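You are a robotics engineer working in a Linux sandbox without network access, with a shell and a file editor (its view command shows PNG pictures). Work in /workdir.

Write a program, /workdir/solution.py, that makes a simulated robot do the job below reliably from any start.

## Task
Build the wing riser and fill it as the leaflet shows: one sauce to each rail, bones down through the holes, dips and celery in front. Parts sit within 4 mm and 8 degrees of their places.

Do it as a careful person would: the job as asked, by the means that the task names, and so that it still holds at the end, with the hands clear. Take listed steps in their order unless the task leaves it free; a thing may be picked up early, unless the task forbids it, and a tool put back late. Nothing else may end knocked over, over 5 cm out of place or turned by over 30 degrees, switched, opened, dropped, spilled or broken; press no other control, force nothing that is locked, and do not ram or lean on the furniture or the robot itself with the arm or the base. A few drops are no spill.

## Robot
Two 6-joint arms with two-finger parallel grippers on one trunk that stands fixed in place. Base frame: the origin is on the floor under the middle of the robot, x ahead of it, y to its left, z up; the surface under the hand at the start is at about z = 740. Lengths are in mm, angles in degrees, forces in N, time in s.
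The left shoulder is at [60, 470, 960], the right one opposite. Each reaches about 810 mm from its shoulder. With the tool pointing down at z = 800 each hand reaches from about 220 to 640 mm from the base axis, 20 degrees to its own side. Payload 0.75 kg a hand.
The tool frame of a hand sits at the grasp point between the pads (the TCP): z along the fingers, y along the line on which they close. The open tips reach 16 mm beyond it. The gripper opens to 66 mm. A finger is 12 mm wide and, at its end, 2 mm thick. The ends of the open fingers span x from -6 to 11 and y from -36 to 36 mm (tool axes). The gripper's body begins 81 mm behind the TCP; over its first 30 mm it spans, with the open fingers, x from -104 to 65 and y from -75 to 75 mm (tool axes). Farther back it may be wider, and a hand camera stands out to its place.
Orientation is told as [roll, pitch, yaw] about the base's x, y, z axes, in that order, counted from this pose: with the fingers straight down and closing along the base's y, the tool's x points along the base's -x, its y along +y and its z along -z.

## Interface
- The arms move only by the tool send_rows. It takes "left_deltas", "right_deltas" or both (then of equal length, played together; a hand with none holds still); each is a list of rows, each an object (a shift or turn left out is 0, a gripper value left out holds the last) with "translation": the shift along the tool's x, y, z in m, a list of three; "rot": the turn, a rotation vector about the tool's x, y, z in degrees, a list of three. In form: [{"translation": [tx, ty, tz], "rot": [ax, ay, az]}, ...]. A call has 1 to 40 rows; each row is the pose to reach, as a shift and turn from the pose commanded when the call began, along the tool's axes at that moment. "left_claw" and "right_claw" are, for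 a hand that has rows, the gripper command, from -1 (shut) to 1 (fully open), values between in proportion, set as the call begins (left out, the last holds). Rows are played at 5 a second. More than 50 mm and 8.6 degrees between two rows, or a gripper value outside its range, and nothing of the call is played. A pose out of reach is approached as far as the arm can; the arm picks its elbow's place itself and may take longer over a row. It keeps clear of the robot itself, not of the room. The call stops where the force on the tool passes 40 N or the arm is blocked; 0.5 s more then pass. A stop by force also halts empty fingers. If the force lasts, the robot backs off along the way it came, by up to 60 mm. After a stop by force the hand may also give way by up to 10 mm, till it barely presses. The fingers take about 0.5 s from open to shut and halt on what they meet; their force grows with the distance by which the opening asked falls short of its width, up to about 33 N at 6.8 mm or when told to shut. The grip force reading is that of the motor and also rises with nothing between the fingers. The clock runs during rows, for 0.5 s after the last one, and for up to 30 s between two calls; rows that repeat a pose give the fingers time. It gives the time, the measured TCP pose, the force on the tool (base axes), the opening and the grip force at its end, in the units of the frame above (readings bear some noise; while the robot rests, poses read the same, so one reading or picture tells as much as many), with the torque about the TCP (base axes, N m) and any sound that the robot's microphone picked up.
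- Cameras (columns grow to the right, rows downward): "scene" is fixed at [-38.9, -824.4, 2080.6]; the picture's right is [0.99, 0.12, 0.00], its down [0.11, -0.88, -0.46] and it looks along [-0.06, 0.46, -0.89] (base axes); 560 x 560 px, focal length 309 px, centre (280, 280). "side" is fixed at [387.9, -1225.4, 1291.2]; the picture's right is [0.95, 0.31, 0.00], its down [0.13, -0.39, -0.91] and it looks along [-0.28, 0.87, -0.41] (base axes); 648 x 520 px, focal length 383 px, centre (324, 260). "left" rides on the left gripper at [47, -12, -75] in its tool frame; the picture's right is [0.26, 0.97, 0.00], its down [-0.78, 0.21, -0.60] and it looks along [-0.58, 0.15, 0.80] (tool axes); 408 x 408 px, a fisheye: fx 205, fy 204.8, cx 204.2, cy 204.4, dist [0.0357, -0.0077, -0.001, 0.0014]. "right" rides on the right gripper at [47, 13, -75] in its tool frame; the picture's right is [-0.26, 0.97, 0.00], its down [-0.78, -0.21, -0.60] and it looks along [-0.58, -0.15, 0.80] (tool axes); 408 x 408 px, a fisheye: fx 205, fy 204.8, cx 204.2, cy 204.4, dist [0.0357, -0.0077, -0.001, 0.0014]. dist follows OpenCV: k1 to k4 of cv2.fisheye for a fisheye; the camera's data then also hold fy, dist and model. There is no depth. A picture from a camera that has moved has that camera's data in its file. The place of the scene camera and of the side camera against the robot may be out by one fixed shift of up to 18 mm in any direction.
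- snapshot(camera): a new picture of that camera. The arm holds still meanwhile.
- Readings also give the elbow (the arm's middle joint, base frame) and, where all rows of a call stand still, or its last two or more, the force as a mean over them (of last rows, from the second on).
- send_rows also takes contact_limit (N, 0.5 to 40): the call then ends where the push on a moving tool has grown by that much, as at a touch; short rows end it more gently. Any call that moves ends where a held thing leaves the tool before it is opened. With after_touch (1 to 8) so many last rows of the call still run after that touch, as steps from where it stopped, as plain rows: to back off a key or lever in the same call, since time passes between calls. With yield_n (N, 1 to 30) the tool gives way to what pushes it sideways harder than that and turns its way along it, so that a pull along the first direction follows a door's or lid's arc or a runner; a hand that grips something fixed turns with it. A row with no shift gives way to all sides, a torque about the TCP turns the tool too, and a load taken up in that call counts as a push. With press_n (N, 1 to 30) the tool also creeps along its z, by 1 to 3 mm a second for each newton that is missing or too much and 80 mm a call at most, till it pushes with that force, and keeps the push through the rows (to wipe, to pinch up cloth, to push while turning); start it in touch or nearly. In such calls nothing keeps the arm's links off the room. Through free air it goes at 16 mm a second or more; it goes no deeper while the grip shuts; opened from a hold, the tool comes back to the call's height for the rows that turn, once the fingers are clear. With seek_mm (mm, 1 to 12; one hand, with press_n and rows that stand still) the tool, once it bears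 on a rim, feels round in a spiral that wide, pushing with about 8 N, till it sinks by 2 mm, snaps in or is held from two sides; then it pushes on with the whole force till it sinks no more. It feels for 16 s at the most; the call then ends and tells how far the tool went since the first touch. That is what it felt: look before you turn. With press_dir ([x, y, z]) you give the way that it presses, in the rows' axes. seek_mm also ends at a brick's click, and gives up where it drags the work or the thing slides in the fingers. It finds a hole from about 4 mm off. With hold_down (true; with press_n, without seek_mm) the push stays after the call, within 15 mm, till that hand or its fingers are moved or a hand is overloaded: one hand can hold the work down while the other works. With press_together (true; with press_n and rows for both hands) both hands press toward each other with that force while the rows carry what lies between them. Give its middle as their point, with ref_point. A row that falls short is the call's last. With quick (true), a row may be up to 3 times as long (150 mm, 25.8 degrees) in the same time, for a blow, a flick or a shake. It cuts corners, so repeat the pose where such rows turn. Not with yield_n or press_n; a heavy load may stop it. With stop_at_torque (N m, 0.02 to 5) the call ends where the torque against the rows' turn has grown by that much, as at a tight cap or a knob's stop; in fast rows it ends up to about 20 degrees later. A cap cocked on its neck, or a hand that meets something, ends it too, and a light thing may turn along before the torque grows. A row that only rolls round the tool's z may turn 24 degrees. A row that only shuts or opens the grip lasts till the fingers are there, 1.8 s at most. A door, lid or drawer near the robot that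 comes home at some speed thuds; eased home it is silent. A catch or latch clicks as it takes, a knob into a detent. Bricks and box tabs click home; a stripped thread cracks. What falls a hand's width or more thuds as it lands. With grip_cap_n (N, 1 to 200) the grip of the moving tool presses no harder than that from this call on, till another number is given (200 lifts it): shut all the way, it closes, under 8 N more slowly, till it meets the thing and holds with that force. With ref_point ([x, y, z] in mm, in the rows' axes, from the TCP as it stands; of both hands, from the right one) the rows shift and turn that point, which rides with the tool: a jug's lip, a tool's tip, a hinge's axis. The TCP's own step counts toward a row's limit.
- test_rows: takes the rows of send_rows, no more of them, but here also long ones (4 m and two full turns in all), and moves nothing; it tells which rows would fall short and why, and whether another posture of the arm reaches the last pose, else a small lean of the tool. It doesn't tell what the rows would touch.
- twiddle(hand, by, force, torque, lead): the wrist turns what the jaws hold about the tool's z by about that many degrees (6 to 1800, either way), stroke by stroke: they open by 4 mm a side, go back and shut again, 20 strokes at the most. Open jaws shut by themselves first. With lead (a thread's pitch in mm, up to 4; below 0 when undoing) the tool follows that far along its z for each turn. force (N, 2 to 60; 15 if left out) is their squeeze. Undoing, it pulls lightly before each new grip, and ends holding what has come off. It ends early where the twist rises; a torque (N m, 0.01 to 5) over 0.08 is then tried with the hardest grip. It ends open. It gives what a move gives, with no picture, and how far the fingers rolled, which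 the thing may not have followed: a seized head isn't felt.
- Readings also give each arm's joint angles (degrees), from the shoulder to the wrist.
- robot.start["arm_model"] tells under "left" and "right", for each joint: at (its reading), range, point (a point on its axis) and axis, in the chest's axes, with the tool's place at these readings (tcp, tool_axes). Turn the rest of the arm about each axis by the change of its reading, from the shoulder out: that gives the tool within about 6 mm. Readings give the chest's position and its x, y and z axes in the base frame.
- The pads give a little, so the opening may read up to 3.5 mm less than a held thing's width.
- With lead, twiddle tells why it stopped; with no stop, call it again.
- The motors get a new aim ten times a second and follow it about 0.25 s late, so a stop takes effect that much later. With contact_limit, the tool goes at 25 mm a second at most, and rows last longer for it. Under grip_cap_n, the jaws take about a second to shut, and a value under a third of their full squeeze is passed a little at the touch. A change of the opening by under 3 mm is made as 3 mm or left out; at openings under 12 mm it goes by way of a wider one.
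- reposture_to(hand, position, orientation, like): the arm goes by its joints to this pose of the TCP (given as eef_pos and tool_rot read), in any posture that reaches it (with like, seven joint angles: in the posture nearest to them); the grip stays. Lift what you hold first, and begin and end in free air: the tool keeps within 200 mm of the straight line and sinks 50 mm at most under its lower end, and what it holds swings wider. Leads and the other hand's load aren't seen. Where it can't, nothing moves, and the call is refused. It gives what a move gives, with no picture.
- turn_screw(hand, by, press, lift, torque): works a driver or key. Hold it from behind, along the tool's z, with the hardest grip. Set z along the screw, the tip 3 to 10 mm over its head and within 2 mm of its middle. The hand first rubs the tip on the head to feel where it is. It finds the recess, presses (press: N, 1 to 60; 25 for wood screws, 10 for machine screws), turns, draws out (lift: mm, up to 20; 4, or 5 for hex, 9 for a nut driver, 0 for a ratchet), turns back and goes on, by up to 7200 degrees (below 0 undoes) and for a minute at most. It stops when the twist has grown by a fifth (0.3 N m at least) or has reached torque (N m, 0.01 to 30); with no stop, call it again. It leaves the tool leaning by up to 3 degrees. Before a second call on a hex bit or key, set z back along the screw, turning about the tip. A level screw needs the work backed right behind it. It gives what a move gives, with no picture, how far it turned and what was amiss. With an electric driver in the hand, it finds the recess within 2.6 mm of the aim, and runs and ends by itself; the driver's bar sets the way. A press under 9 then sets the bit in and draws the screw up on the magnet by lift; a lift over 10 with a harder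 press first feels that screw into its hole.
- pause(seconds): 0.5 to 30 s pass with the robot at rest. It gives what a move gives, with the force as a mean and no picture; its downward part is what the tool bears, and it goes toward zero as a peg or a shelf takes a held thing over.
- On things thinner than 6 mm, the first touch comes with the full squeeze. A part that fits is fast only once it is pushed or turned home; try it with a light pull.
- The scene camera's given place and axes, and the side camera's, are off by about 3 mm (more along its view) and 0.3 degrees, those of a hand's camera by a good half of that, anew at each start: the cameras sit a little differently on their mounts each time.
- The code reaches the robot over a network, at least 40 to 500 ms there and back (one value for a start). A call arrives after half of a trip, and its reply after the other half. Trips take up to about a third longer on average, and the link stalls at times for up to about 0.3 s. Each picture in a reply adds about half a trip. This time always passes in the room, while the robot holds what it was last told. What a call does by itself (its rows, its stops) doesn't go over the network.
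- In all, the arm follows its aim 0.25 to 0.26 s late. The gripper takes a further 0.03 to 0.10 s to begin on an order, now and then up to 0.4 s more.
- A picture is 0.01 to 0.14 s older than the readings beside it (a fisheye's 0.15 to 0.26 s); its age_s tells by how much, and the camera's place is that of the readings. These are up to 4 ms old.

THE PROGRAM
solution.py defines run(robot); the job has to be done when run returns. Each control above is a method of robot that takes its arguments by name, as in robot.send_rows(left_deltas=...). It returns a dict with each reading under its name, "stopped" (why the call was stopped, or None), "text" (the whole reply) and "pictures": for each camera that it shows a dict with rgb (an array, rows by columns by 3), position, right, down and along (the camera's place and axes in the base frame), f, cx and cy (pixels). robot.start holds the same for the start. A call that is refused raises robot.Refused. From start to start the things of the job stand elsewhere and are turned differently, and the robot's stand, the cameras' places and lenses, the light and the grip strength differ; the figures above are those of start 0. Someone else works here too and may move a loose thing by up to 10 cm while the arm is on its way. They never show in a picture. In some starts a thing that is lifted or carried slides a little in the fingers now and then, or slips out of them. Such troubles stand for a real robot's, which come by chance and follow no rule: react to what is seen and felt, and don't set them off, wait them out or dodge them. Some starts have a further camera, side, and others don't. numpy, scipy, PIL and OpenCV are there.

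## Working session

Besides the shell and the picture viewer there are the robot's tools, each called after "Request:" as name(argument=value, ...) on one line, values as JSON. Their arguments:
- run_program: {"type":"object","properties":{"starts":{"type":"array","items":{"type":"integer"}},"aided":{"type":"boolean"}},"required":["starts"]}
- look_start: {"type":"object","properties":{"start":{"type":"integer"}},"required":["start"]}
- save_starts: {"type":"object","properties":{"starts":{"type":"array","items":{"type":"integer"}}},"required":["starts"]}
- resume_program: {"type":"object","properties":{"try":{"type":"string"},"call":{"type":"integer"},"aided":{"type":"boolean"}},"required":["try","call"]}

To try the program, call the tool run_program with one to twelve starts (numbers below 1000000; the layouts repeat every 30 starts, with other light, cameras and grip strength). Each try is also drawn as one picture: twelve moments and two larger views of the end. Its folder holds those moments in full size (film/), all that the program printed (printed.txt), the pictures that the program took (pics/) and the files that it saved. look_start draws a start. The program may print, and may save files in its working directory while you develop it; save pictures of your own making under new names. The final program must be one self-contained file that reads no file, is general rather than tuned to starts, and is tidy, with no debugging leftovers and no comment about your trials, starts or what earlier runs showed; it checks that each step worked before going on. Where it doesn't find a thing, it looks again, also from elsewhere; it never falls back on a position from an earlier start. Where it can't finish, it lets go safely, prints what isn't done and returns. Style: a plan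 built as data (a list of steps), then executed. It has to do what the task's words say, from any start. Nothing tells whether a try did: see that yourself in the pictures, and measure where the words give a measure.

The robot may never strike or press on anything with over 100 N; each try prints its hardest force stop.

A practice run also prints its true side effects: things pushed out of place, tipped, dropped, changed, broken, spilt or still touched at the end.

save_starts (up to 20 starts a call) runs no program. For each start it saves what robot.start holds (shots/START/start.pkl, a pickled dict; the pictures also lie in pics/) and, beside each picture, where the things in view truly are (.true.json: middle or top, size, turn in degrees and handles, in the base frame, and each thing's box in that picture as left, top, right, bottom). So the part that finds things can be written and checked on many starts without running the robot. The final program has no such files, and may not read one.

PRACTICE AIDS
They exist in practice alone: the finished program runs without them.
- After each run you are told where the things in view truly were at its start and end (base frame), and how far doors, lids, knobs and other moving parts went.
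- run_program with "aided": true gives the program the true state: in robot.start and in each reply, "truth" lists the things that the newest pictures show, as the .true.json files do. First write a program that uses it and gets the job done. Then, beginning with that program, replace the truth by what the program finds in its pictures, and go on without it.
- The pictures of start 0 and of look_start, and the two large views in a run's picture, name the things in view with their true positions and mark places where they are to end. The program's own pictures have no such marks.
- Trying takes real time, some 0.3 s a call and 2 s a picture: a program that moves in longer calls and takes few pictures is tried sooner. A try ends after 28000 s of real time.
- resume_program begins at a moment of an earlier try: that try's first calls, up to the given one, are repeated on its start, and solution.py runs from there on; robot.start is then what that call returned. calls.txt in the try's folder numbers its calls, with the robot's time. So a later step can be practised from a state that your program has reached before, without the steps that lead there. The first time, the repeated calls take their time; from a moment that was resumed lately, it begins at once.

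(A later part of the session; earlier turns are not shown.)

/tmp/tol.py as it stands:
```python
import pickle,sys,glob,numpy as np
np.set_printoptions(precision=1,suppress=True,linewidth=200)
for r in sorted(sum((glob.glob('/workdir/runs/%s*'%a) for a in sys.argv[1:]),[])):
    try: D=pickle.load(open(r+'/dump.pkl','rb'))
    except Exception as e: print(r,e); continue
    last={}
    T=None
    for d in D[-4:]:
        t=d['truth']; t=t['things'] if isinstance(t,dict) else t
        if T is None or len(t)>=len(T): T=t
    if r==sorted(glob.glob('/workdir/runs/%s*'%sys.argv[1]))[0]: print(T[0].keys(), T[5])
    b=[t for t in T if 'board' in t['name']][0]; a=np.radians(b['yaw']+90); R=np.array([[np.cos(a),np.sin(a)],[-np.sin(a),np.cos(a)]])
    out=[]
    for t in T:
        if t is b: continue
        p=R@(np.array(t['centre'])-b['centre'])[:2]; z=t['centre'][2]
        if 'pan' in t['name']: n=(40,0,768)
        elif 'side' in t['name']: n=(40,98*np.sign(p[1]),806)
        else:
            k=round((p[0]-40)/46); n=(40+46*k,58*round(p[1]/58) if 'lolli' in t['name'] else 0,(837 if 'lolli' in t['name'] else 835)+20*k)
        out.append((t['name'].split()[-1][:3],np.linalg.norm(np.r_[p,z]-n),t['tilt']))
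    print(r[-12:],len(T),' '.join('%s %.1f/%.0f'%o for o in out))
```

Request:
run_program(starts=[304,305,306,307,308,309,310,311,312,315,316,317], aided=true)

```text
start 304: the program ran to its end; ended at 2314 s after 1531 calls; force stops 0; side effects: none; picture: runs/039_start304/film.png
truly, at the start (base frame, mm): wing riser board middle [502.0, 3.0, 752.0], turned -179.0 degrees; drip pan middle [415.0, 268.0, 752.0], turned -90.0 degrees; stepped side middle [419.0, 427.0, 802.0], turned -90.0 degrees; stepped side middle [419.0, 383.0, 802.0], turned -90.0 degrees; wing rail middle [520.0, 315.0, 757.0], turned -90.0 degrees; buffalo chicken lollipop middle [506.0, -249.0, 760.0], turned -90.0 degrees; buffalo chicken lollipop middle [606.0, -308.0, 760.0], turned -90.0 degrees; buffalo chicken lollipop middle [405.0, -190.0, 760.0], turned -90.0 degrees; wing rail middle [576.0, 315.0, 757.0], turned -90.0 degrees; barbecue chicken lollipop middle [605.0, -188.0, 760.0], turned -90.0 degrees; barbecue chicken lollipop middle [406.0, -249.0, 760.0], turned -90.0 degrees; barbecue chicken lollipop middle [506.0, -309.0, 760.0], turned -90.0 degrees; wing rail middle [632.0, 315.0, 757.0], turned -90.0 degrees; lemon chicken lollipop middle [406.0, -309.0, 760.0], turned -90.0 degrees; lemon chicken lollipop middle [505.0, -189.0, 760.0], turned -90.0 degrees; lemon chicken lollipop middle [606.0, -248.0, 760.0], turned -90.0 degrees
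truly, at the end (base frame, mm): wing riser board middle [506.0, -1.0, 752.0], turned -179.0 degrees; drip pan middle [507.0, -40.0, 768.0], turned 2.0 degrees; stepped side middle [605.0, -39.0, 806.0], turned -179.0 degrees; stepped side middle [409.0, -42.0, 806.0], turned -179.0 degrees; wing rail middle [506.0, 5.0, 815.0], turned 1.0 degrees; buffalo chicken lollipop middle [506.0, 5.0, 817.0], turned 106.0 degrees; buffalo chicken lollipop middle [564.0, 7.0, 817.0], turned -41.0 degrees; buffalo chicken lollipop middle [448.0, 4.0, 817.0], turned -118.0 degrees; wing rail middle [507.0, -41.0, 835.0], turned 1.0 degrees; barbecue chicken lollipop middle [566.0, -40.0, 837.0], turned 121.0 degrees; barbecue chicken lollipop middle [449.0, -42.0, 837.0], turned -98.0 degrees; barbecue chicken lollipop middle [507.0, -41.0, 837.0], turned -61.0 degrees; wing rail middle [507.0, -85.0, 855.0], turned -179.0 degrees; lemon chicken lollipop middle [449.0, -86.0, 857.0], turned -128.0 degrees; lemon chicken lollipop middle [508.0, -86.0, 857.0], turned -9.0 degrees; lemon chicken lollipop middle [565.0, -84.0, 857.0], turned -1.0 degrees
The wing riser is built and filled.
c1531 p599 t2314 cpu332 ['12:no hand can bring the red lollipop to its place']

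start 305: the program ran to its end; ended at 1449 s after 1201 calls; force stops 0; side effects: none; picture: runs/039_start305/film.png
truly, at the start (base frame, mm): wing riser board middle [512.0, 10.0, 752.0], turned -90.0 degrees; drip pan middle [415.0, 268.0, 752.0], turned -90.0 degrees; stepped side middle [419.0, 427.0, 802.0], turned -90.0 degrees; stepped side middle [419.0, 383.0, 802.0], turned -90.0 degrees; wing rail middle [520.0, 315.0, 757.0], turned -90.0 degrees; buffalo chicken lollipop middle [501.0, -263.0, 760.0], turned -85.0 degrees; buffalo chicken lollipop middle [605.0, -314.0, 760.0], turned -85.0 degrees; buffalo chicken lollipop middle [396.0, -211.0, 760.0], turned -85.0 degrees; wing rail middle [576.0, 315.0, 757.0], turned -90.0 degrees; barbecue chicken lollipop middle [596.0, -195.0, 760.0], turned -85.0 degrees; barbecue chicken lollipop middle [401.0, -270.0, 760.0], turned -85.0 degrees; barbecue chicken lollipop middle [505.0, -322.0, 760.0], turned -85.0 degrees; wing rail middle [632.0, 315.0, 757.0], turned -90.0 degrees; lemon chicken lollipop middle [406.0, -330.0, 760.0], turned -85.0 degrees; lemon chicken lollipop middle [496.0, -202.0, 760.0], turned -85.0 degrees; lemon chicken lollipop middle [600.0, -254.0, 760.0], turned -85.0 degrees
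truly, at the end (base frame, mm): wing riser board middle [512.0, 10.0, 752.0], turned -90.0 degrees; drip pan middle [552.0, 10.0, 768.0], turned 90.0 degrees; stepped side middle [551.0, -88.0, 806.0], turned -90.0 degrees; stepped side middle [553.0, 108.0, 806.0], turned -90.0 degrees; wing rail middle [506.0, 11.0, 815.0], turned -91.0 degrees; buffalo chicken lollipop middle [507.0, 11.0, 817.0], turned -79.0 degrees; buffalo chicken lollipop middle [507.0, 69.0, 817.0], turned -39.0 degrees; buffalo chicken lollipop middle [506.0, -47.0, 817.0], turned -90.0 degrees; wing rail middle [552.0, 10.0, 835.0], turned -90.0 degrees; barbecue chicken lollipop middle [553.0, 68.0, 837.0], turned 132.0 degrees; barbecue chicken lollipop middle [552.0, -48.0, 837.0], turned -92.0 degrees; barbecue chicken lollipop middle [552.0, 11.0, 837.0], turned -81.0 degrees; wing rail middle [598.0, 9.0, 855.0], turned -91.0 degrees; lemon chicken lollipop middle [598.0, -48.0, 857.0], turned -90.0 degrees; lemon chicken lollipop middle [598.0, 10.0, 857.0], turned -83.0 degrees; lemon chicken lollipop middle [599.0, 68.0, 857.0], turned -14.0 degrees
The wing riser is built and filled.
c1201 p475 t1449 cpu185 []

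start 306: the program ran to its end; ended at 284 s after 201 calls; force stops 0; side effects: wings pan on the floor; picture: runs/039_start306/film.png
truly, at the start (base frame, mm): wing riser board middle [486.0, 22.0, 752.0], turned -90.0 degrees; drip pan middle [415.0, 268.0, 752.0], turned -90.0 degrees; stepped side middle [419.0, 427.0, 802.0], turned -90.0 degrees; stepped side middle [419.0, 383.0, 802.0], turned -90.0 degrees; wing rail middle [520.0, 315.0, 757.0], turned -90.0 degrees; buffalo chicken lollipop middle [494.0, -265.0, 760.0], turned -92.0 degrees; buffalo chicken lollipop middle [593.0, -328.0, 760.0], turned -92.0 degrees; buffalo chicken lollipop middle [396.0, -202.0, 760.0], turned -92.0 degrees; wing rail middle [576.0, 315.0, 757.0], turned -90.0 degrees; barbecue chicken lollipop middle [596.0, -208.0, 760.0], turned -92.0 degrees; barbecue chicken lollipop middle [394.0, -262.0, 760.0], turned -92.0 degrees; barbecue chicken lollipop middle [493.0, -325.0, 760.0], turned -92.0 degrees; wing rail middle [632.0, 315.0, 757.0], turned -90.0 degrees; lemon chicken lollipop middle [393.0, -322.0, 760.0], turned -92.0 degrees; lemon chicken lollipop middle [496.0, -205.0, 760.0], turned -92.0 degrees; lemon chicken lollipop middle [594.0, -267.0, 760.0], turned -92.0 degrees
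truly, at the end (base frame, mm): wing riser board middle [486.0, 22.0, 752.0], turned -90.0 degrees; drip pan middle [24.0, 954.0, 8.0], turned -31.0 degrees; stepped side middle [419.0, 427.0, 802.0], turned -90.0 degrees; stepped side middle [419.0, 383.0, 802.0], turned -90.0 degrees; wing rail middle [520.0, 315.0, 757.0], turned -90.0 degrees; buffalo chicken lollipop middle [494.0, -265.0, 760.0], turned -92.0 degrees; buffalo chicken lollipop middle [593.0, -328.0, 760.0], turned -92.0 degrees; buffalo chicken lollipop middle [396.0, -202.0, 760.0], turned -92.0 degrees; wing rail middle [576.0, 315.0, 757.0], turned -90.0 degrees; barbecue chicken lollipop middle [596.0, -208.0, 760.0], turned -92.0 degrees; barbecue chicken lollipop middle [394.0, -262.0, 760.0], turned -92.0 degrees; barbecue chicken lollipop middle [493.0, -325.0, 760.0], turned -92.0 degrees; wing rail middle [632.0, 315.0, 757.0], turned -90.0 degrees; lemon chicken lollipop middle [393.0, -322.0, 760.0], turned -92.0 degrees; lemon chicken lollipop middle [496.0, -205.0, 760.0], turned -92.0 degrees; lemon chicken lollipop middle [594.0, -267.0, 760.0], turned -92.0 degrees
Stopped: no hand can bring the pan to its place.
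Not done: pan, side, side, rail, rail, rail, yellow lollipop, yellow lollipop, yellow lollipop, brown lollipop, brown lollipop, brown lollipop, red lollipop, red lollipop, red lollipop, pale cup, red cup, green cup, celery, celery.
c201 p54 t284 cpu90 ['0:the left arm was stopped: stopped in row 13 (left hand): the held thin', '0:no hand can bring the pan to its place', '0:no hand can bring the pan to its place', '0:no hand can bring the pan to its place', '0:no hand can bring the pan to its place', '0:no hand can bring the pan to its place', '0:no hand can bring the pan to its place']

start 307: the program ran to its end; ended at 1438 s after 1169 calls; force stops 0; side effects: none; picture: runs/039_start307/film.png
truly, at the start (base frame, mm): wing riser board middle [512.0, 10.0, 752.0], turned -90.0 degrees; drip pan middle [411.0, 277.0, 752.0], turned -93.0 degrees; stepped side middle [423.0, 436.0, 802.0], turned -93.0 degrees; stepped side middle [421.0, 392.0, 802.0], turned -93.0 degrees; wing rail middle [518.0, 319.0, 757.0], turned -93.0 degrees; buffalo chicken lollipop middle [497.0, -240.0, 760.0], turned -88.0 degrees; buffalo chicken lollipop middle [599.0, -297.0, 760.0], turned -88.0 degrees; buffalo chicken lollipop middle [395.0, -183.0, 760.0], turned -88.0 degrees; wing rail middle [574.0, 316.0, 757.0], turned -93.0 degrees; barbecue chicken lollipop middle [595.0, -177.0, 760.0], turned -88.0 degrees; barbecue chicken lollipop middle [397.0, -243.0, 760.0], turned -88.0 degrees; barbecue chicken lollipop middle [499.0, -299.0, 760.0], turned -88.0 degrees; wing rail middle [630.0, 313.0, 757.0], turned -93.0 degrees; lemon chicken lollipop middle [399.0, -303.0, 760.0], turned -88.0 degrees; lemon chicken lollipop middle [495.0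, -180.0, 760.0], turned -88.0 degrees; lemon chicken lollipop middle [597.0, -236.0, 760.0], turned -88.0 degrees
truly, at the end (base frame, mm): wing riser board middle [510.0, 10.0, 752.0], turned -89.0 degrees; drip pan middle [549.0, 10.0, 768.0], turned 91.0 degrees; stepped side middle [552.0, -88.0, 806.0], turned -89.0 degrees; stepped side middle [549.0, 108.0, 806.0], turned -89.0 degrees; wing rail middle [505.0, 10.0, 815.0], turned -89.0 degrees; buffalo chicken lollipop middle [506.0, 11.0, 817.0], turned -77.0 degrees; buffalo chicken lollipop middle [505.0, 68.0, 817.0], turned -35.0 degrees; buffalo chicken lollipop middle [506.0, -48.0, 817.0], turned 120.0 degrees; wing rail middle [551.0, 11.0, 835.0], turned -89.0 degrees; barbecue chicken lollipop middle [550.0, 69.0, 837.0], turned -11.0 degrees; barbecue chicken lollipop middle [552.0, -47.0, 837.0], turned -89.0 degrees; barbecue chicken lollipop middle [551.0, 11.0, 837.0], turned -91.0 degrees; wing rail middle [597.0, 12.0, 855.0], turned -89.0 degrees; lemon chicken lollipop middle [598.0, -46.0, 857.0], turned -89.0 degrees; lemon chicken lollipop middle [597.0, 12.0, 857.0], turned -89.0 degrees; lemon chicken lollipop middle [597.0, 69.0, 857.0], turned -45.0 degrees
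The wing riser is built and filled.
c1169 p441 t1438 cpu186 ['13:the right arm was stopped: stopped in row 9 (right hand): the held thi', '15:the pale cup is not where it was', "18:the celery doesn't sit in its place"]

start 308: the program ran to its end; ended at 1655 s after 1283 calls; force stops 0; side effects: none; picture: runs/039_start308/film.png
truly, at the start (base frame, mm): wing riser board middle [503.0, 13.0, 752.0], turned -88.0 degrees; drip pan middle [415.0, 268.0, 752.0], turned -90.0 degrees; stepped side middle [419.0, 427.0, 802.0], turned -90.0 degrees; stepped side middle [419.0, 383.0, 802.0], turned -90.0 degrees; wing rail middle [520.0, 315.0, 757.0], turned -90.0 degrees; buffalo chicken lollipop middle [510.0, -243.0, 760.0], turned -91.0 degrees; buffalo chicken lollipop middle [609.0, -305.0, 760.0], turned -91.0 degrees; buffalo chicken lollipop middle [412.0, -182.0, 760.0], turned -91.0 degrees; wing rail middle [576.0, 315.0, 757.0], turned -90.0 degrees; barbecue chicken lollipop middle [611.0, -185.0, 760.0], turned -91.0 degrees; barbecue chicken lollipop middle [410.0, -241.0, 760.0], turned -91.0 degrees; barbecue chicken lollipop middle [509.0, -303.0, 760.0], turned -91.0 degrees; wing rail middle [632.0, 315.0, 757.0], turned -90.0 degrees; lemon chicken lollipop middle [409.0, -301.0, 760.0], turned -91.0 degrees; lemon chicken lollipop middle [511.0, -183.0, 760.0], turned -91.0 degrees; lemon chicken lollipop middle [610.0, -245.0, 760.0], turned -91.0 degrees
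truly, at the end (base frame, mm): wing riser board middle [503.0, 13.0, 752.0], turned -88.0 degrees; drip pan middle [542.0, 15.0, 768.0], turned 92.0 degrees; stepped side middle [547.0, -83.0, 806.0], turned -88.0 degrees; stepped side middle [540.0, 113.0, 806.0], turned -88.0 degrees; wing rail middle [498.0, 13.0, 815.0], turned -88.0 degrees; buffalo chicken lollipop middle [499.0, 13.0, 817.0], turned -87.0 degrees; buffalo chicken lollipop middle [497.0, 71.0, 817.0], turned 170.0 degrees; buffalo chicken lollipop middle [500.0, -45.0, 817.0], turned -91.0 degrees; wing rail middle [544.0, 14.0, 835.0], turned -88.0 degrees; barbecue chicken lollipop middle [543.0, 73.0, 837.0], turned 38.0 degrees; barbecue chicken lollipop middle [547.0, -43.0, 837.0], turned -88.0 degrees; barbecue chicken lollipop middle [545.0, 15.0, 837.0], turned -87.0 degrees; wing rail middle [591.0, 16.0, 855.0], turned -88.0 degrees; lemon chicken lollipop middle [593.0, -42.0, 857.0], turned -88.0 degrees; lemon chicken lollipop middle [591.0, 16.0, 857.0], turned 122.0 degrees; lemon chicken lollipop middle [589.0, 74.0, 857.0], turned -46.0 degrees
The wing riser is built and filled.
c1283 p500 t1655 cpu217 ['11:the right arm was stopped: stopped in row 5 (right hand): the held thi', '18:the celery has swung in the fingers']

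start 309: the program ran to its end; ended at 1591 s after 1204 calls; force stops 0; side effects: none; picture: runs/039_start309/film.png
truly, at the start (base frame, mm): wing riser board middle [484.0, 15.0, 752.0], turned -88.0 degrees; drip pan middle [421.0, 271.0, 752.0], turned -90.0 degrees; stepped side middle [426.0, 430.0, 802.0], turned -90.0 degrees; stepped side middle [426.0, 386.0, 802.0], turned -90.0 degrees; wing rail middle [526.0, 317.0, 757.0], turned -90.0 degrees; buffalo chicken lollipop middle [507.0, -255.0, 760.0], turned -88.0 degrees; buffalo chicken lollipop middle [609.0, -311.0, 760.0], turned -88.0 degrees; buffalo chicken lollipop middle [404.0, -199.0, 760.0], turned -88.0 degrees; wing rail middle [582.0, 317.0, 757.0], turned -90.0 degrees; barbecue chicken lollipop middle [604.0, -191.0, 760.0], turned -88.0 degrees; barbecue chicken lollipop middle [407.0, -259.0, 760.0], turned -88.0 degrees; barbecue chicken lollipop middle [509.0, -314.0, 760.0], turned -88.0 degrees; wing rail middle [638.0, 316.0, 757.0], turned -90.0 degrees; lemon chicken lollipop middle [409.0, -319.0, 760.0], turned -88.0 degrees; lemon chicken lollipop middle [504.0, -195.0, 760.0], turned -88.0 degrees; lemon chicken lollipop middle [607.0, -250.0, 760.0], turned -88.0 degrees
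truly, at the end (base frame, mm): wing riser board middle [487.0, 16.0, 752.0], turned -88.0 degrees; drip pan middle [526.0, 17.0, 768.0], turned 93.0 degrees; stepped side middle [530.0, -81.0, 806.0], turned -88.0 degrees; stepped side middle [523.0, 115.0, 806.0], turned -88.0 degrees; wing rail middle [481.0, 16.0, 815.0], turned -88.0 degrees; buffalo chicken lollipop middle [482.0, 16.0, 817.0], turned -71.0 degrees; buffalo chicken lollipop middle [479.0, 74.0, 817.0], turned -12.0 degrees; buffalo chicken lollipop middle [484.0, -42.0, 817.0], turned -89.0 degrees; wing rail middle [527.0, 17.0, 835.0], turned -88.0 degrees; barbecue chicken lollipop middle [525.0, 75.0, 837.0], turned 142.0 degrees; barbecue chicken lollipop middle [529.0, -40.0, 837.0], turned -86.0 degrees; barbecue chicken lollipop middle [527.0, 17.0, 837.0], turned -87.0 degrees; wing rail middle [573.0, 19.0, 855.0], turned -88.0 degrees; lemon chicken lollipop middle [574.0, -40.0, 857.0], turned -89.0 degrees; lemon chicken lollipop middle [573.0, 18.0, 857.0], turned -90.0 degrees; lemon chicken lollipop middle [571.0, 76.0, 857.0], turned 113.0 degrees
The wing riser is built and filled.
c1204 p478 t1591 cpu189 ['12:the right arm was stopped: stopped in row 5 (right hand): the held thi']

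start 310: the program ran to its end; ended at 1383 s after 1113 calls; force stops 0; side effects: none; picture: runs/039_start310/film.png
truly, at the start (base frame, mm): wing riser board middle [512.0, 10.0, 752.0], turned -90.0 degrees; drip pan middle [415.0, 268.0, 752.0], turned -90.0 degrees; stepped side middle [419.0, 427.0, 802.0], turned -90.0 degrees; stepped side middle [419.0, 383.0, 802.0], turned -90.0 degrees; wing rail middle [520.0, 315.0, 757.0], turned -90.0 degrees; buffalo chicken lollipop middle [492.0, -238.0, 760.0], turned -90.0 degrees; buffalo chicken lollipop middle [592.0, -299.0, 760.0], turned -90.0 degrees; buffalo chicken lollipop middle [393.0, -178.0, 760.0], turned -90.0 degrees; wing rail middle [576.0, 315.0, 757.0], turned -90.0 degrees; barbecue chicken lollipop middle [593.0, -179.0, 760.0], turned -90.0 degrees; barbecue chicken lollipop middle [392.0, -237.0, 760.0], turned -90.0 degrees; barbecue chicken lollipop middle [492.0, -298.0, 760.0], turned -90.0 degrees; wing rail middle [632.0, 315.0, 757.0], turned -90.0 degrees; lemon chicken lollipop middle [392.0, -297.0, 760.0], turned -90.0 degrees; lemon chicken lollipop middle [493.0, -178.0, 760.0], turned -90.0 degrees; lemon chicken lollipop middle [592.0, -239.0, 760.0], turned -90.0 degrees
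truly, at the end (base frame, mm): wing riser board middle [512.0, 10.0, 752.0], turned -90.0 degrees; drip pan middle [552.0, 11.0, 768.0], turned 91.0 degrees; stepped side middle [553.0, -88.0, 806.0], turned -90.0 degrees; stepped side middle [553.0, 108.0, 806.0], turned -90.0 degrees; wing rail middle [507.0, 10.0, 815.0], turned -90.0 degrees; buffalo chicken lollipop middle [507.0, 10.0, 817.0], turned -91.0 degrees; buffalo chicken lollipop middle [507.0, 68.0, 817.0], turned -36.0 degrees; buffalo chicken lollipop middle [508.0, -48.0, 817.0], turned -96.0 degrees; wing rail middle [553.0, 9.0, 835.0], turned -90.0 degrees; barbecue chicken lollipop middle [553.0, 68.0, 837.0], turned 1.0 degrees; barbecue chicken lollipop middle [553.0, -49.0, 837.0], turned -89.0 degrees; barbecue chicken lollipop middle [553.0, 10.0, 837.0], turned -75.0 degrees; wing rail middle [599.0, 9.0, 855.0], turned -90.0 degrees; lemon chicken lollipop middle [599.0, -49.0, 857.0], turned -88.0 degrees; lemon chicken lollipop middle [599.0, 9.0, 857.0], turned -92.0 degrees; lemon chicken lollipop middle [599.0, 67.0, 857.0], turned -9.0 degrees
The wing riser is built and filled.
c1113 p427 t1383 cpu178 []

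start 311: the program ran to its end; ended at 2045 s after 1338 calls; force stops 0; side effects: none; picture: runs/039_start311/film.png
truly, at the start (base frame, mm): wing riser board middle [448.0, 109.0, 752.0], turned -92.0 degrees; drip pan middle [365.0, 368.0, 752.0], turned -90.0 degrees; stepped side middle [369.0, 527.0, 802.0], turned -90.0 degrees; stepped side middle [369.0, 483.0, 802.0], turned -90.0 degrees; wing rail middle [470.0, 415.0, 757.0], turned -90.0 degrees; buffalo chicken lollipop middle [455.0, -159.0, 760.0], turned -89.0 degrees; buffalo chicken lollipop middle [556.0, -216.0, 760.0], turned -89.0 degrees; buffalo chicken lollipop middle [353.0, -101.0, 760.0], turned -89.0 degrees; wing rail middle [526.0, 415.0, 757.0], turned -90.0 degrees; barbecue chicken lollipop middle [553.0, -96.0, 760.0], turned -89.0 degrees; barbecue chicken lollipop middle [355.0, -161.0, 760.0], turned -89.0 degrees; barbecue chicken lollipop middle [456.0, -218.0, 760.0], turned -89.0 degrees; wing rail middle [582.0, 415.0, 757.0], turned -90.0 degrees; lemon chicken lollipop middle [356.0, -221.0, 760.0], turned -89.0 degrees; lemon chicken lollipop middle [453.0, -98.0, 760.0], turned -89.0 degrees; lemon chicken lollipop middle [555.0, -156.0, 760.0], turned -89.0 degrees
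truly, at the end (base frame, mm): wing riser board middle [448.0, 109.0, 752.0], turned -92.0 degrees; drip pan middle [487.0, 107.0, 768.0], turned 88.0 degrees; stepped side middle [491.0, 205.0, 806.0], turned -92.0 degrees; stepped side middle [485.0, 10.0, 806.0], turned -92.0 degrees; wing rail middle [443.0, 108.0, 815.0], turned -92.0 degrees; buffalo chicken lollipop middle [443.0, 108.0, 817.0], turned -77.0 degrees; buffalo chicken lollipop middle [445.0, 166.0, 817.0], turned -180.0 degrees; buffalo chicken lollipop middle [441.0, 50.0, 817.0], turned -91.0 degrees; wing rail middle [489.0, 107.0, 835.0], turned 88.0 degrees; barbecue chicken lollipop middle [491.0, 166.0, 837.0], turned -12.0 degrees; barbecue chicken lollipop middle [487.0, 50.0, 837.0], turned -80.0 degrees; barbecue chicken lollipop middle [489.0, 107.0, 837.0], turned 134.0 degrees; wing rail middle [534.0, 106.0, 855.0], turned -92.0 degrees; lemon chicken lollipop middle [533.0, 48.0, 857.0], turned -76.0 degrees; lemon chicken lollipop middle [534.0, 106.0, 857.0], turned 75.0 degrees; lemon chicken lollipop middle [537.0, 164.0, 857.0], turned -83.0 degrees
The wing riser is built and filled.
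c1338 p539 t2045 cpu239 []

start 312: the program ran to its end; ended at 1706 s after 1247 calls; force stops 0; side effects: none; picture: runs/039_start312/film.png
truly, at the start (base frame, mm): wing riser board middle [558.0, 57.0, 752.0], turned -92.0 degrees; drip pan middle [465.0, 328.0, 752.0], turned -93.0 degrees; stepped side middle [477.0, 486.0, 802.0], turned -93.0 degrees; stepped side middle [475.0, 442.0, 802.0], turned -93.0 degrees; wing rail middle [572.0, 369.0, 757.0], turned -93.0 degrees; buffalo chicken lollipop middle [545.0, -217.0, 760.0], turned -89.0 degrees; buffalo chicken lollipop middle [646.0, -275.0, 760.0], turned -89.0 degrees; buffalo chicken lollipop middle [443.0, -160.0, 760.0], turned -89.0 degrees; wing rail middle [628.0, 367.0, 757.0], turned -93.0 degrees; barbecue chicken lollipop middle [643.0, -155.0, 760.0], turned -89.0 degrees; barbecue chicken lollipop middle [445.0, -219.0, 760.0], turned -89.0 degrees; barbecue chicken lollipop middle [546.0, -277.0, 760.0], turned -89.0 degrees; wing rail middle [684.0, 364.0, 757.0], turned -93.0 degrees; lemon chicken lollipop middle [446.0, -279.0, 760.0], turned -89.0 degrees; lemon chicken lollipop middle [543.0, -157.0, 760.0], turned -89.0 degrees; lemon chicken lollipop middle [645.0, -214.0, 760.0], turned -89.0 degrees
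truly, at the end (base frame, mm): wing riser board middle [558.0, 57.0, 752.0], turned -92.0 degrees; drip pan middle [599.0, 56.0, 768.0], turned 88.0 degrees; stepped side middle [602.0, 154.0, 806.0], turned -92.0 degrees; stepped side middle [595.0, -42.0, 806.0], turned -92.0 degrees; wing rail middle [553.0, 57.0, 815.0], turned -92.0 degrees; buffalo chicken lollipop middle [553.0, 57.0, 817.0], turned -38.0 degrees; buffalo chicken lollipop middle [555.0, 115.0, 817.0], turned -39.0 degrees; buffalo chicken lollipop middle [551.0, 0.0, 817.0], turned -89.0 degrees; wing rail middle [645.0, 54.0, 855.0], turned -92.0 degrees; barbecue chicken lollipop middle [601.0, 114.0, 837.0], turned -1.0 degrees; barbecue chicken lollipop middle [598.0, -2.0, 837.0], turned -71.0 degrees; barbecue chicken lollipop middle [599.0, 56.0, 837.0], turned -13.0 degrees; wing rail middle [599.0, 56.0, 835.0], turned -92.0 degrees; lemon chicken lollipop middle [643.0, -4.0, 857.0], turned -31.0 degrees; lemon chicken lollipop middle [645.0, 53.0, 857.0], turned 160.0 degrees; lemon chicken lollipop middle [647.0, 112.0, 857.0], turned -13.0 degrees
The wing riser is built and filled.
c1247 p489 t1706 cpu220 []

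start 315: the program ran to its end; ended at 1723 s after 1381 calls; force stops 0; side effects: none; picture: runs/039_start315/film.png
truly, at the start (base frame, mm): wing riser board middle [522.0, 117.0, 752.0], turned -89.0 degrees; drip pan middle [472.0, 367.0, 752.0], turned -89.0 degrees; stepped side middle [474.0, 526.0, 802.0], turned -89.0 degrees; stepped side middle [475.0, 482.0, 802.0], turned -89.0 degrees; wing rail middle [576.0, 415.0, 757.0], turned -89.0 degrees; buffalo chicken lollipop middle [557.0, -141.0, 760.0], turned -89.0 degrees; buffalo chicken lollipop middle [658.0, -199.0, 760.0], turned -89.0 degrees; buffalo chicken lollipop middle [456.0, -83.0, 760.0], turned -89.0 degrees; wing rail middle [632.0, 416.0, 757.0], turned -89.0 degrees; barbecue chicken lollipop middle [656.0, -79.0, 760.0], turned -89.0 degrees; barbecue chicken lollipop middle [457.0, -143.0, 760.0], turned -89.0 degrees; barbecue chicken lollipop middle [558.0, -201.0, 760.0], turned -89.0 degrees; wing rail middle [688.0, 417.0, 757.0], turned -89.0 degrees; lemon chicken lollipop middle [458.0, -203.0, 760.0], turned -89.0 degrees; lemon chicken lollipop middle [556.0, -81.0, 760.0], turned -89.0 degrees; lemon chicken lollipop middle [657.0, -139.0, 760.0], turned -89.0 degrees
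truly, at the end (base frame, mm): wing riser board middle [523.0, 117.0, 752.0], turned -89.0 degrees; drip pan middle [562.0, 119.0, 768.0], turned 92.0 degrees; stepped side middle [565.0, 20.0, 806.0], turned -88.0 degrees; stepped side middle [561.0, 216.0, 806.0], turned -89.0 degrees; wing rail middle [518.0, 116.0, 815.0], turned -89.0 degrees; buffalo chicken lollipop middle [518.0, 116.0, 817.0], turned -15.0 degrees; buffalo chicken lollipop middle [516.0, 174.0, 817.0], turned 176.0 degrees; buffalo chicken lollipop middle [520.0, 58.0, 817.0], turned -71.0 degrees; wing rail middle [564.0, 118.0, 835.0], turned -89.0 degrees; barbecue chicken lollipop middle [563.0, 176.0, 837.0], turned 4.0 degrees; barbecue chicken lollipop middle [564.0, 60.0, 837.0], turned -64.0 degrees; barbecue chicken lollipop middle [564.0, 118.0, 837.0], turned 144.0 degrees; wing rail middle [610.0, 119.0, 855.0], turned -89.0 degrees; lemon chicken lollipop middle [611.0, 62.0, 857.0], turned -23.0 degrees; lemon chicken lollipop middle [610.0, 119.0, 857.0], turned 131.0 degrees; lemon chicken lollipop middle [609.0, 178.0, 857.0], turned -65.0 degrees
The wing riser is built and filled.
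c1381 p508 t1723 cpu243 ['3:the left arm was stopped: stopped in row 4 (left hand): the held thing', '11:the right arm was stopped: stopped in row 5 (right hand): the held thi']

start 316: the program ran to its end; ended at 1811 s after 1406 calls; force stops 0; side effects: none; picture: runs/039_start316/film.png
truly, at the start (base frame, mm): wing riser board middle [532.0, 116.0, 752.0], turned -90.0 degrees; drip pan middle [468.0, 370.0, 752.0], turned -91.0 degrees; stepped side middle [475.0, 529.0, 802.0], turned -91.0 degrees; stepped side middle [474.0, 485.0, 802.0], turned -91.0 degrees; wing rail middle [574.0, 415.0, 757.0], turned -91.0 degrees; buffalo chicken lollipop middle [550.0, -149.0, 760.0], turned -94.0 degrees; buffalo chicken lollipop middle [646.0, -216.0, 760.0], turned -94.0 degrees; buffalo chicken lollipop middle [454.0, -83.0, 760.0], turned -94.0 degrees; wing rail middle [630.0, 414.0, 757.0], turned -91.0 degrees; barbecue chicken lollipop middle [654.0, -96.0, 760.0], turned -94.0 degrees; barbecue chicken lollipop middle [450.0, -142.0, 760.0], turned -94.0 degrees; barbecue chicken lollipop middle [546.0, -209.0, 760.0], turned -94.0 degrees; wing rail middle [686.0, 413.0, 757.0], turned -91.0 degrees; lemon chicken lollipop middle [446.0, -202.0, 760.0], turned -94.0 degrees; lemon chicken lollipop middle [554.0, -89.0, 760.0], turned -94.0 degrees; lemon chicken lollipop middle [650.0, -156.0, 760.0], turned -94.0 degrees
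truly, at the end (base frame, mm): wing riser board middle [532.0, 116.0, 752.0], turned -90.0 degrees; drip pan middle [572.0, 116.0, 768.0], turned 90.0 degrees; stepped side middle [571.0, 18.0, 806.0], turned -90.0 degrees; stepped side middle [572.0, 214.0, 806.0], turned -90.0 degrees; wing rail middle [526.0, 116.0, 815.0], turned 90.0 degrees; buffalo chicken lollipop middle [526.0, 115.0, 817.0], turned 152.0 degrees; buffalo chicken lollipop middle [526.0, 174.0, 817.0], turned -11.0 degrees; buffalo chicken lollipop middle [527.0, 58.0, 817.0], turned -70.0 degrees; wing rail middle [572.0, 115.0, 835.0], turned -91.0 degrees; barbecue chicken lollipop middle [573.0, 173.0, 837.0], turned -58.0 degrees; barbecue chicken lollipop middle [573.0, 57.0, 837.0], turned -52.0 degrees; barbecue chicken lollipop middle [573.0, 115.0, 837.0], turned 136.0 degrees; wing rail middle [619.0, 115.0, 855.0], turned -90.0 degrees; lemon chicken lollipop middle [618.0, 56.0, 857.0], turned 168.0 degrees; lemon chicken lollipop middle [619.0, 115.0, 857.0], turned 146.0 degrees; lemon chicken lollipop middle [619.0, 173.0, 857.0], turned 120.0 degrees
The wing riser is built and filled.
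c1406 p518 t1811 cpu266 ['11:no hand can bring the brown lollipop to its place', '11:no hand can bring the brown lollipop to its place']

start 317: the program ran to its end; ended at 1995 s after 1362 calls; force stops 0; side effects: none; picture: runs/039_start317/film.png
truly, at the start (base frame, mm): wing riser board middle [554.0, 55.0, 752.0], turned -88.0 degrees; drip pan middle [465.0, 318.0, 752.0], turned -90.0 degrees; stepped side middle [469.0, 477.0, 802.0], turned -90.0 degrees; stepped side middle [469.0, 433.0, 802.0], turned -90.0 degrees; wing rail middle [570.0, 365.0, 757.0], turned -90.0 degrees; buffalo chicken lollipop middle [541.0, -195.0, 760.0], turned -90.0 degrees; buffalo chicken lollipop middle [642.0, -254.0, 760.0], turned -90.0 degrees; buffalo chicken lollipop middle [441.0, -136.0, 760.0], turned -90.0 degrees; wing rail middle [626.0, 365.0, 757.0], turned -90.0 degrees; barbecue chicken lollipop middle [641.0, -134.0, 760.0], turned -90.0 degrees; barbecue chicken lollipop middle [441.0, -195.0, 760.0], turned -90.0 degrees; barbecue chicken lollipop middle [542.0, -255.0, 760.0], turned -90.0 degrees; wing rail middle [682.0, 365.0, 757.0], turned -90.0 degrees; lemon chicken lollipop middle [442.0, -255.0, 760.0], turned -90.0 degrees; lemon chicken lollipop middle [541.0, -135.0, 760.0], turned -90.0 degrees; lemon chicken lollipop middle [641.0, -194.0, 760.0], turned -90.0 degrees
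truly, at the end (base frame, mm): wing riser board middle [554.0, 55.0, 752.0], turned -88.0 degrees; drip pan middle [596.0, 58.0, 768.0], turned 92.0 degrees; stepped side middle [592.0, 154.0, 806.0], turned -88.0 degrees; stepped side middle [598.0, -42.0, 806.0], turned -88.0 degrees; wing rail middle [550.0, 54.0, 815.0], turned -88.0 degrees; buffalo chicken lollipop middle [550.0, 54.0, 817.0], turned -67.0 degrees; buffalo chicken lollipop middle [548.0, 111.0, 817.0], turned 175.0 degrees; buffalo chicken lollipop middle [553.0, -2.0, 817.0], turned -76.0 degrees; wing rail middle [642.0, 57.0, 855.0], turned -88.0 degrees; barbecue chicken lollipop middle [594.0, 114.0, 837.0], turned 1.0 degrees; barbecue chicken lollipop middle [597.0, -3.0, 837.0], turned -74.0 degrees; barbecue chicken lollipop middle [596.0, 55.0, 837.0], turned 161.0 degrees; wing rail middle [596.0, 55.0, 835.0], turned -88.0 degrees; lemon chicken lollipop middle [643.0, 0.0, 857.0], turned -27.0 degrees; lemon chicken lollipop middle [642.0, 57.0, 857.0], turned 122.0 degrees; lemon chicken lollipop middle [640.0, 115.0, 857.0], turned 115.0 degrees
The wing riser is built and filled.
c1362 p537 t1994 cpu221 ["15:the pale cup can't be lined up"]
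```

```bash
cd /workdir; python3 /tmp/tol.py 039 | tail -12 | sed 's/ lol / /g'; grep -c STRAIGHTEN runs/039*/log.txt | tr '\n' ' '; cat runs/039_start306/log.txt | head -40
```

```text
039_start304 16 pan 1.0/0 sid 0.4/0 sid 0.8/0 rai 0.1/0 0.1/2 1.0/1 0.1/4 rai 0.3/0 1.3/4 0.3/1 0.3/2 rai 2.0/0 2.1/0 1.1/6 2.0/3
039_start305 16 pan 0.0/0 sid 1.0/0 sid 1.0/0 rai 1.0/0 1.4/4 1.4/1 1.0/1 rai 0.0/0 1.0/1 0.0/4 1.0/4 rai 1.0/0 0.0/3 0.0/3 1.0/1
039_start306 16 pan 1303.2/180 sid 325.1/0 sid 284.0/0 rai 303.3/0 58.8/85 99.3/85 20.4/85 rai 309.0/0 119.1/85 19.0/85 58.5/85 rai 316.2/0 18.2/85 59.4/85 99.5/85
039_start307 16 pan 1.2/0 sid 0.8/0 sid 1.0/0 rai 1.0/0 2.3/3 2.0/3 1.0/4 rai 1.1/0 1.1/3 1.0/2 1.1/3 rai 1.1/0 1.1/2 1.1/1 2.1/1
039_start308 16 pan 1.1/0 sid 0.8/0 sid 0.8/0 rai 1.0/0 2.0/4 2.0/2 1.0/2 rai 1.1/0 2.1/5 2.1/5 2.1/4 rai 2.1/0 2.0/5 2.1/2 2.1/1
039_start309 16 pan 1.1/0 sid 0.6/0 sid 0.6/0 rai 0.2/0 1.0/2 0.2/1 1.0/4 rai 0.4/0 0.4/1 0.6/3 0.4/4 rai 0.1/0 1.4/2 1.0/2 1.0/1
039_start310 16 pan 1.0/0 sid 1.0/0 sid 1.0/0 rai 1.0/0 1.0/4 1.0/0 2.0/3 rai 1.4/0 1.0/2 1.4/1 1.0/3 rai 1.4/0 1.4/2 1.4/3 1.4/0
039_start311 16 pan 1.1/0 sid 0.7/0 sid 0.6/0 rai 1.6/0 1.6/2 1.5/3 1.6/3 rai 1.2/0 1.1/6 1.1/2 1.2/1 rai 0.1/0 1.1/2 0.1/4 1.0/4
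039_start312 16 pan 1.1/0 sid 0.8/0 sid 0.6/0 rai 1.0/0 1.0/1 1.0/2 1.3/3 rai 1.1/0 1.1/1 2.1/3 1.1/4 rai 1.1/0 1.1/2 1.5/3 1.0/2
039_start315 16 pan 1.6/0 sid 0.4/0 sid 0.4/0 rai 1.3/0 1.3/2 0.9/3 2.2/2 rai 1.1/0 1.1/1 0.3/7 1.1/1 rai 1.1/0 1.8/2 1.1/0 1.8/4
039_start316 16 pan 0.0/0 sid 1.0/0 sid 0.0/0 rai 0.0/0 1.0/1 0.0/2 1.0/4 rai 1.0/0 1.4/1 1.4/3 1.4/1 rai 1.4/0 2.0/5 1.4/2 1.4/0
039_start317 16 pan 2.6/0 sid 1.5/0 sid 0.8/0 rai 2.1/0 2.1/3 2.7/5 3.2/13 rai 2.3/0 2.1/5 1.7/0 2.5/3 rai 2.5/0 1.0/2 2.3/2 2.3/0
runs/039_start304/log.txt:5 runs/039_start305/log.txt:3 runs/039_start306/log.txt:0 runs/039_start307/log.txt:0 runs/039_start308/log.txt:2 runs/039_start309/log.txt:0 runs/039_start310/log.txt:1 runs/039_start311/log.txt:3 runs/039_start312/log.txt:1 runs/039_start315/log.txt:1 runs/039_start316/log.txt:0 runs/039_start317/log.txt:1   #0 c49 p13 t57 searched 12s  missing 14
  #1 c66 p18 t84 searched 7s  missing []
  trays {'rail': [-0.6, 578.4, 309.2], 'lollipop': [-2.0, 516.8, -271.9]}
#2 c68 p18 t94 cpu24 STEP 0 pan None
  c68 p18 t94 pick l cost 1.2 lean 30 at [62.5 -7.7 21.4] w3.0
    c72 p19 t100 caught up rail
    c78 p21 t106 took w2.4 f29.3 local [-0.  -0.3 -0.   0.2 -0.  -1.4]
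  #3 c81 p22 t107 put l cost 0.1 tilt 0
  STOP 83 stopped in row 13 (left hand): the held thing left the tool; the commanded pose is now the measured one
  #4 c84 p22 t112 TROUBLE the left arm was stopped: stopped in row 13 (left hand): the held thing left the tool; the commanded pose is now the measured one
  #5 c101 p26 t130 searched 12s [] missing ['pan']
  #6 c115 p30 t160 searched 7s [('pan', [1.0, -3.0, -0.0, 571.0, 280.0, 743.0])] missing []
#7 c117 p30 t172 cpu47 STEP 0 pan None
  #8 c117 p30 t172 TROUBLE no hand can bring the pan to its place
  #9 c129 p34 t183 searched 4s [('pan', [0.0, 0.0, 180.0, 571.0, 276.0, 741.0])] missing []
#10 c131 p34 t190 cpu54 STEP 0 pan None
  #11 c131 p34 t190 TROUBLE no hand can bring the pan to its place
    c143 p38 t203 caught up side
  #12 c143 p38 t203 searched 4s [('pan', [1.0, -0.0, 180.0, 569.0, 278.0, 739.0])] missing []
#13 c145 p38 t210 cpu60 STEP 0 pan None
  #14 c145 p38 t210 TROUBLE no hand can bring the pan to its place
    c151 p40 t216 caught up side
  #15 c157 p42 t221 searched 4s [('pan', [0.0, 0.0, 180.0, 571.0, 278.0, 741.0])] missing []
#16 c159 p42 t228 cpu67 STEP 0 pan None
  #17 c159 p42 t228 TROUBLE no hand can bring the pan to its place
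  #18 c171 p46 t239 searched 4s [('pan', [-0.0, 0.0, -1.0, 572.0, 277.0, 742.0])] missing []
#19 c173 p46 t246 cpu73 STEP 0 pan None
  #20 c173 p46 t246 TROUBLE no hand can bring the pan to its place
  #21 c185 p50 t256 searched 4s [('pan', [0.0, 0.0, -0.0, 571.0, 358.0, 741.0])] missing []
#22 c187 p50 t263 cpu80 STEP 0 pan None
  #23 c187 p50 t263 TROUBLE no hand can bring the pan to its place
  #24 c199 p54 t275 searched 7s [('pan', [1.0, 1.0, 89.0, 590.0, 240.0, 734.0])] missing []
#25 c201 p54 t284 cpu89 STEP 0 pan None
```

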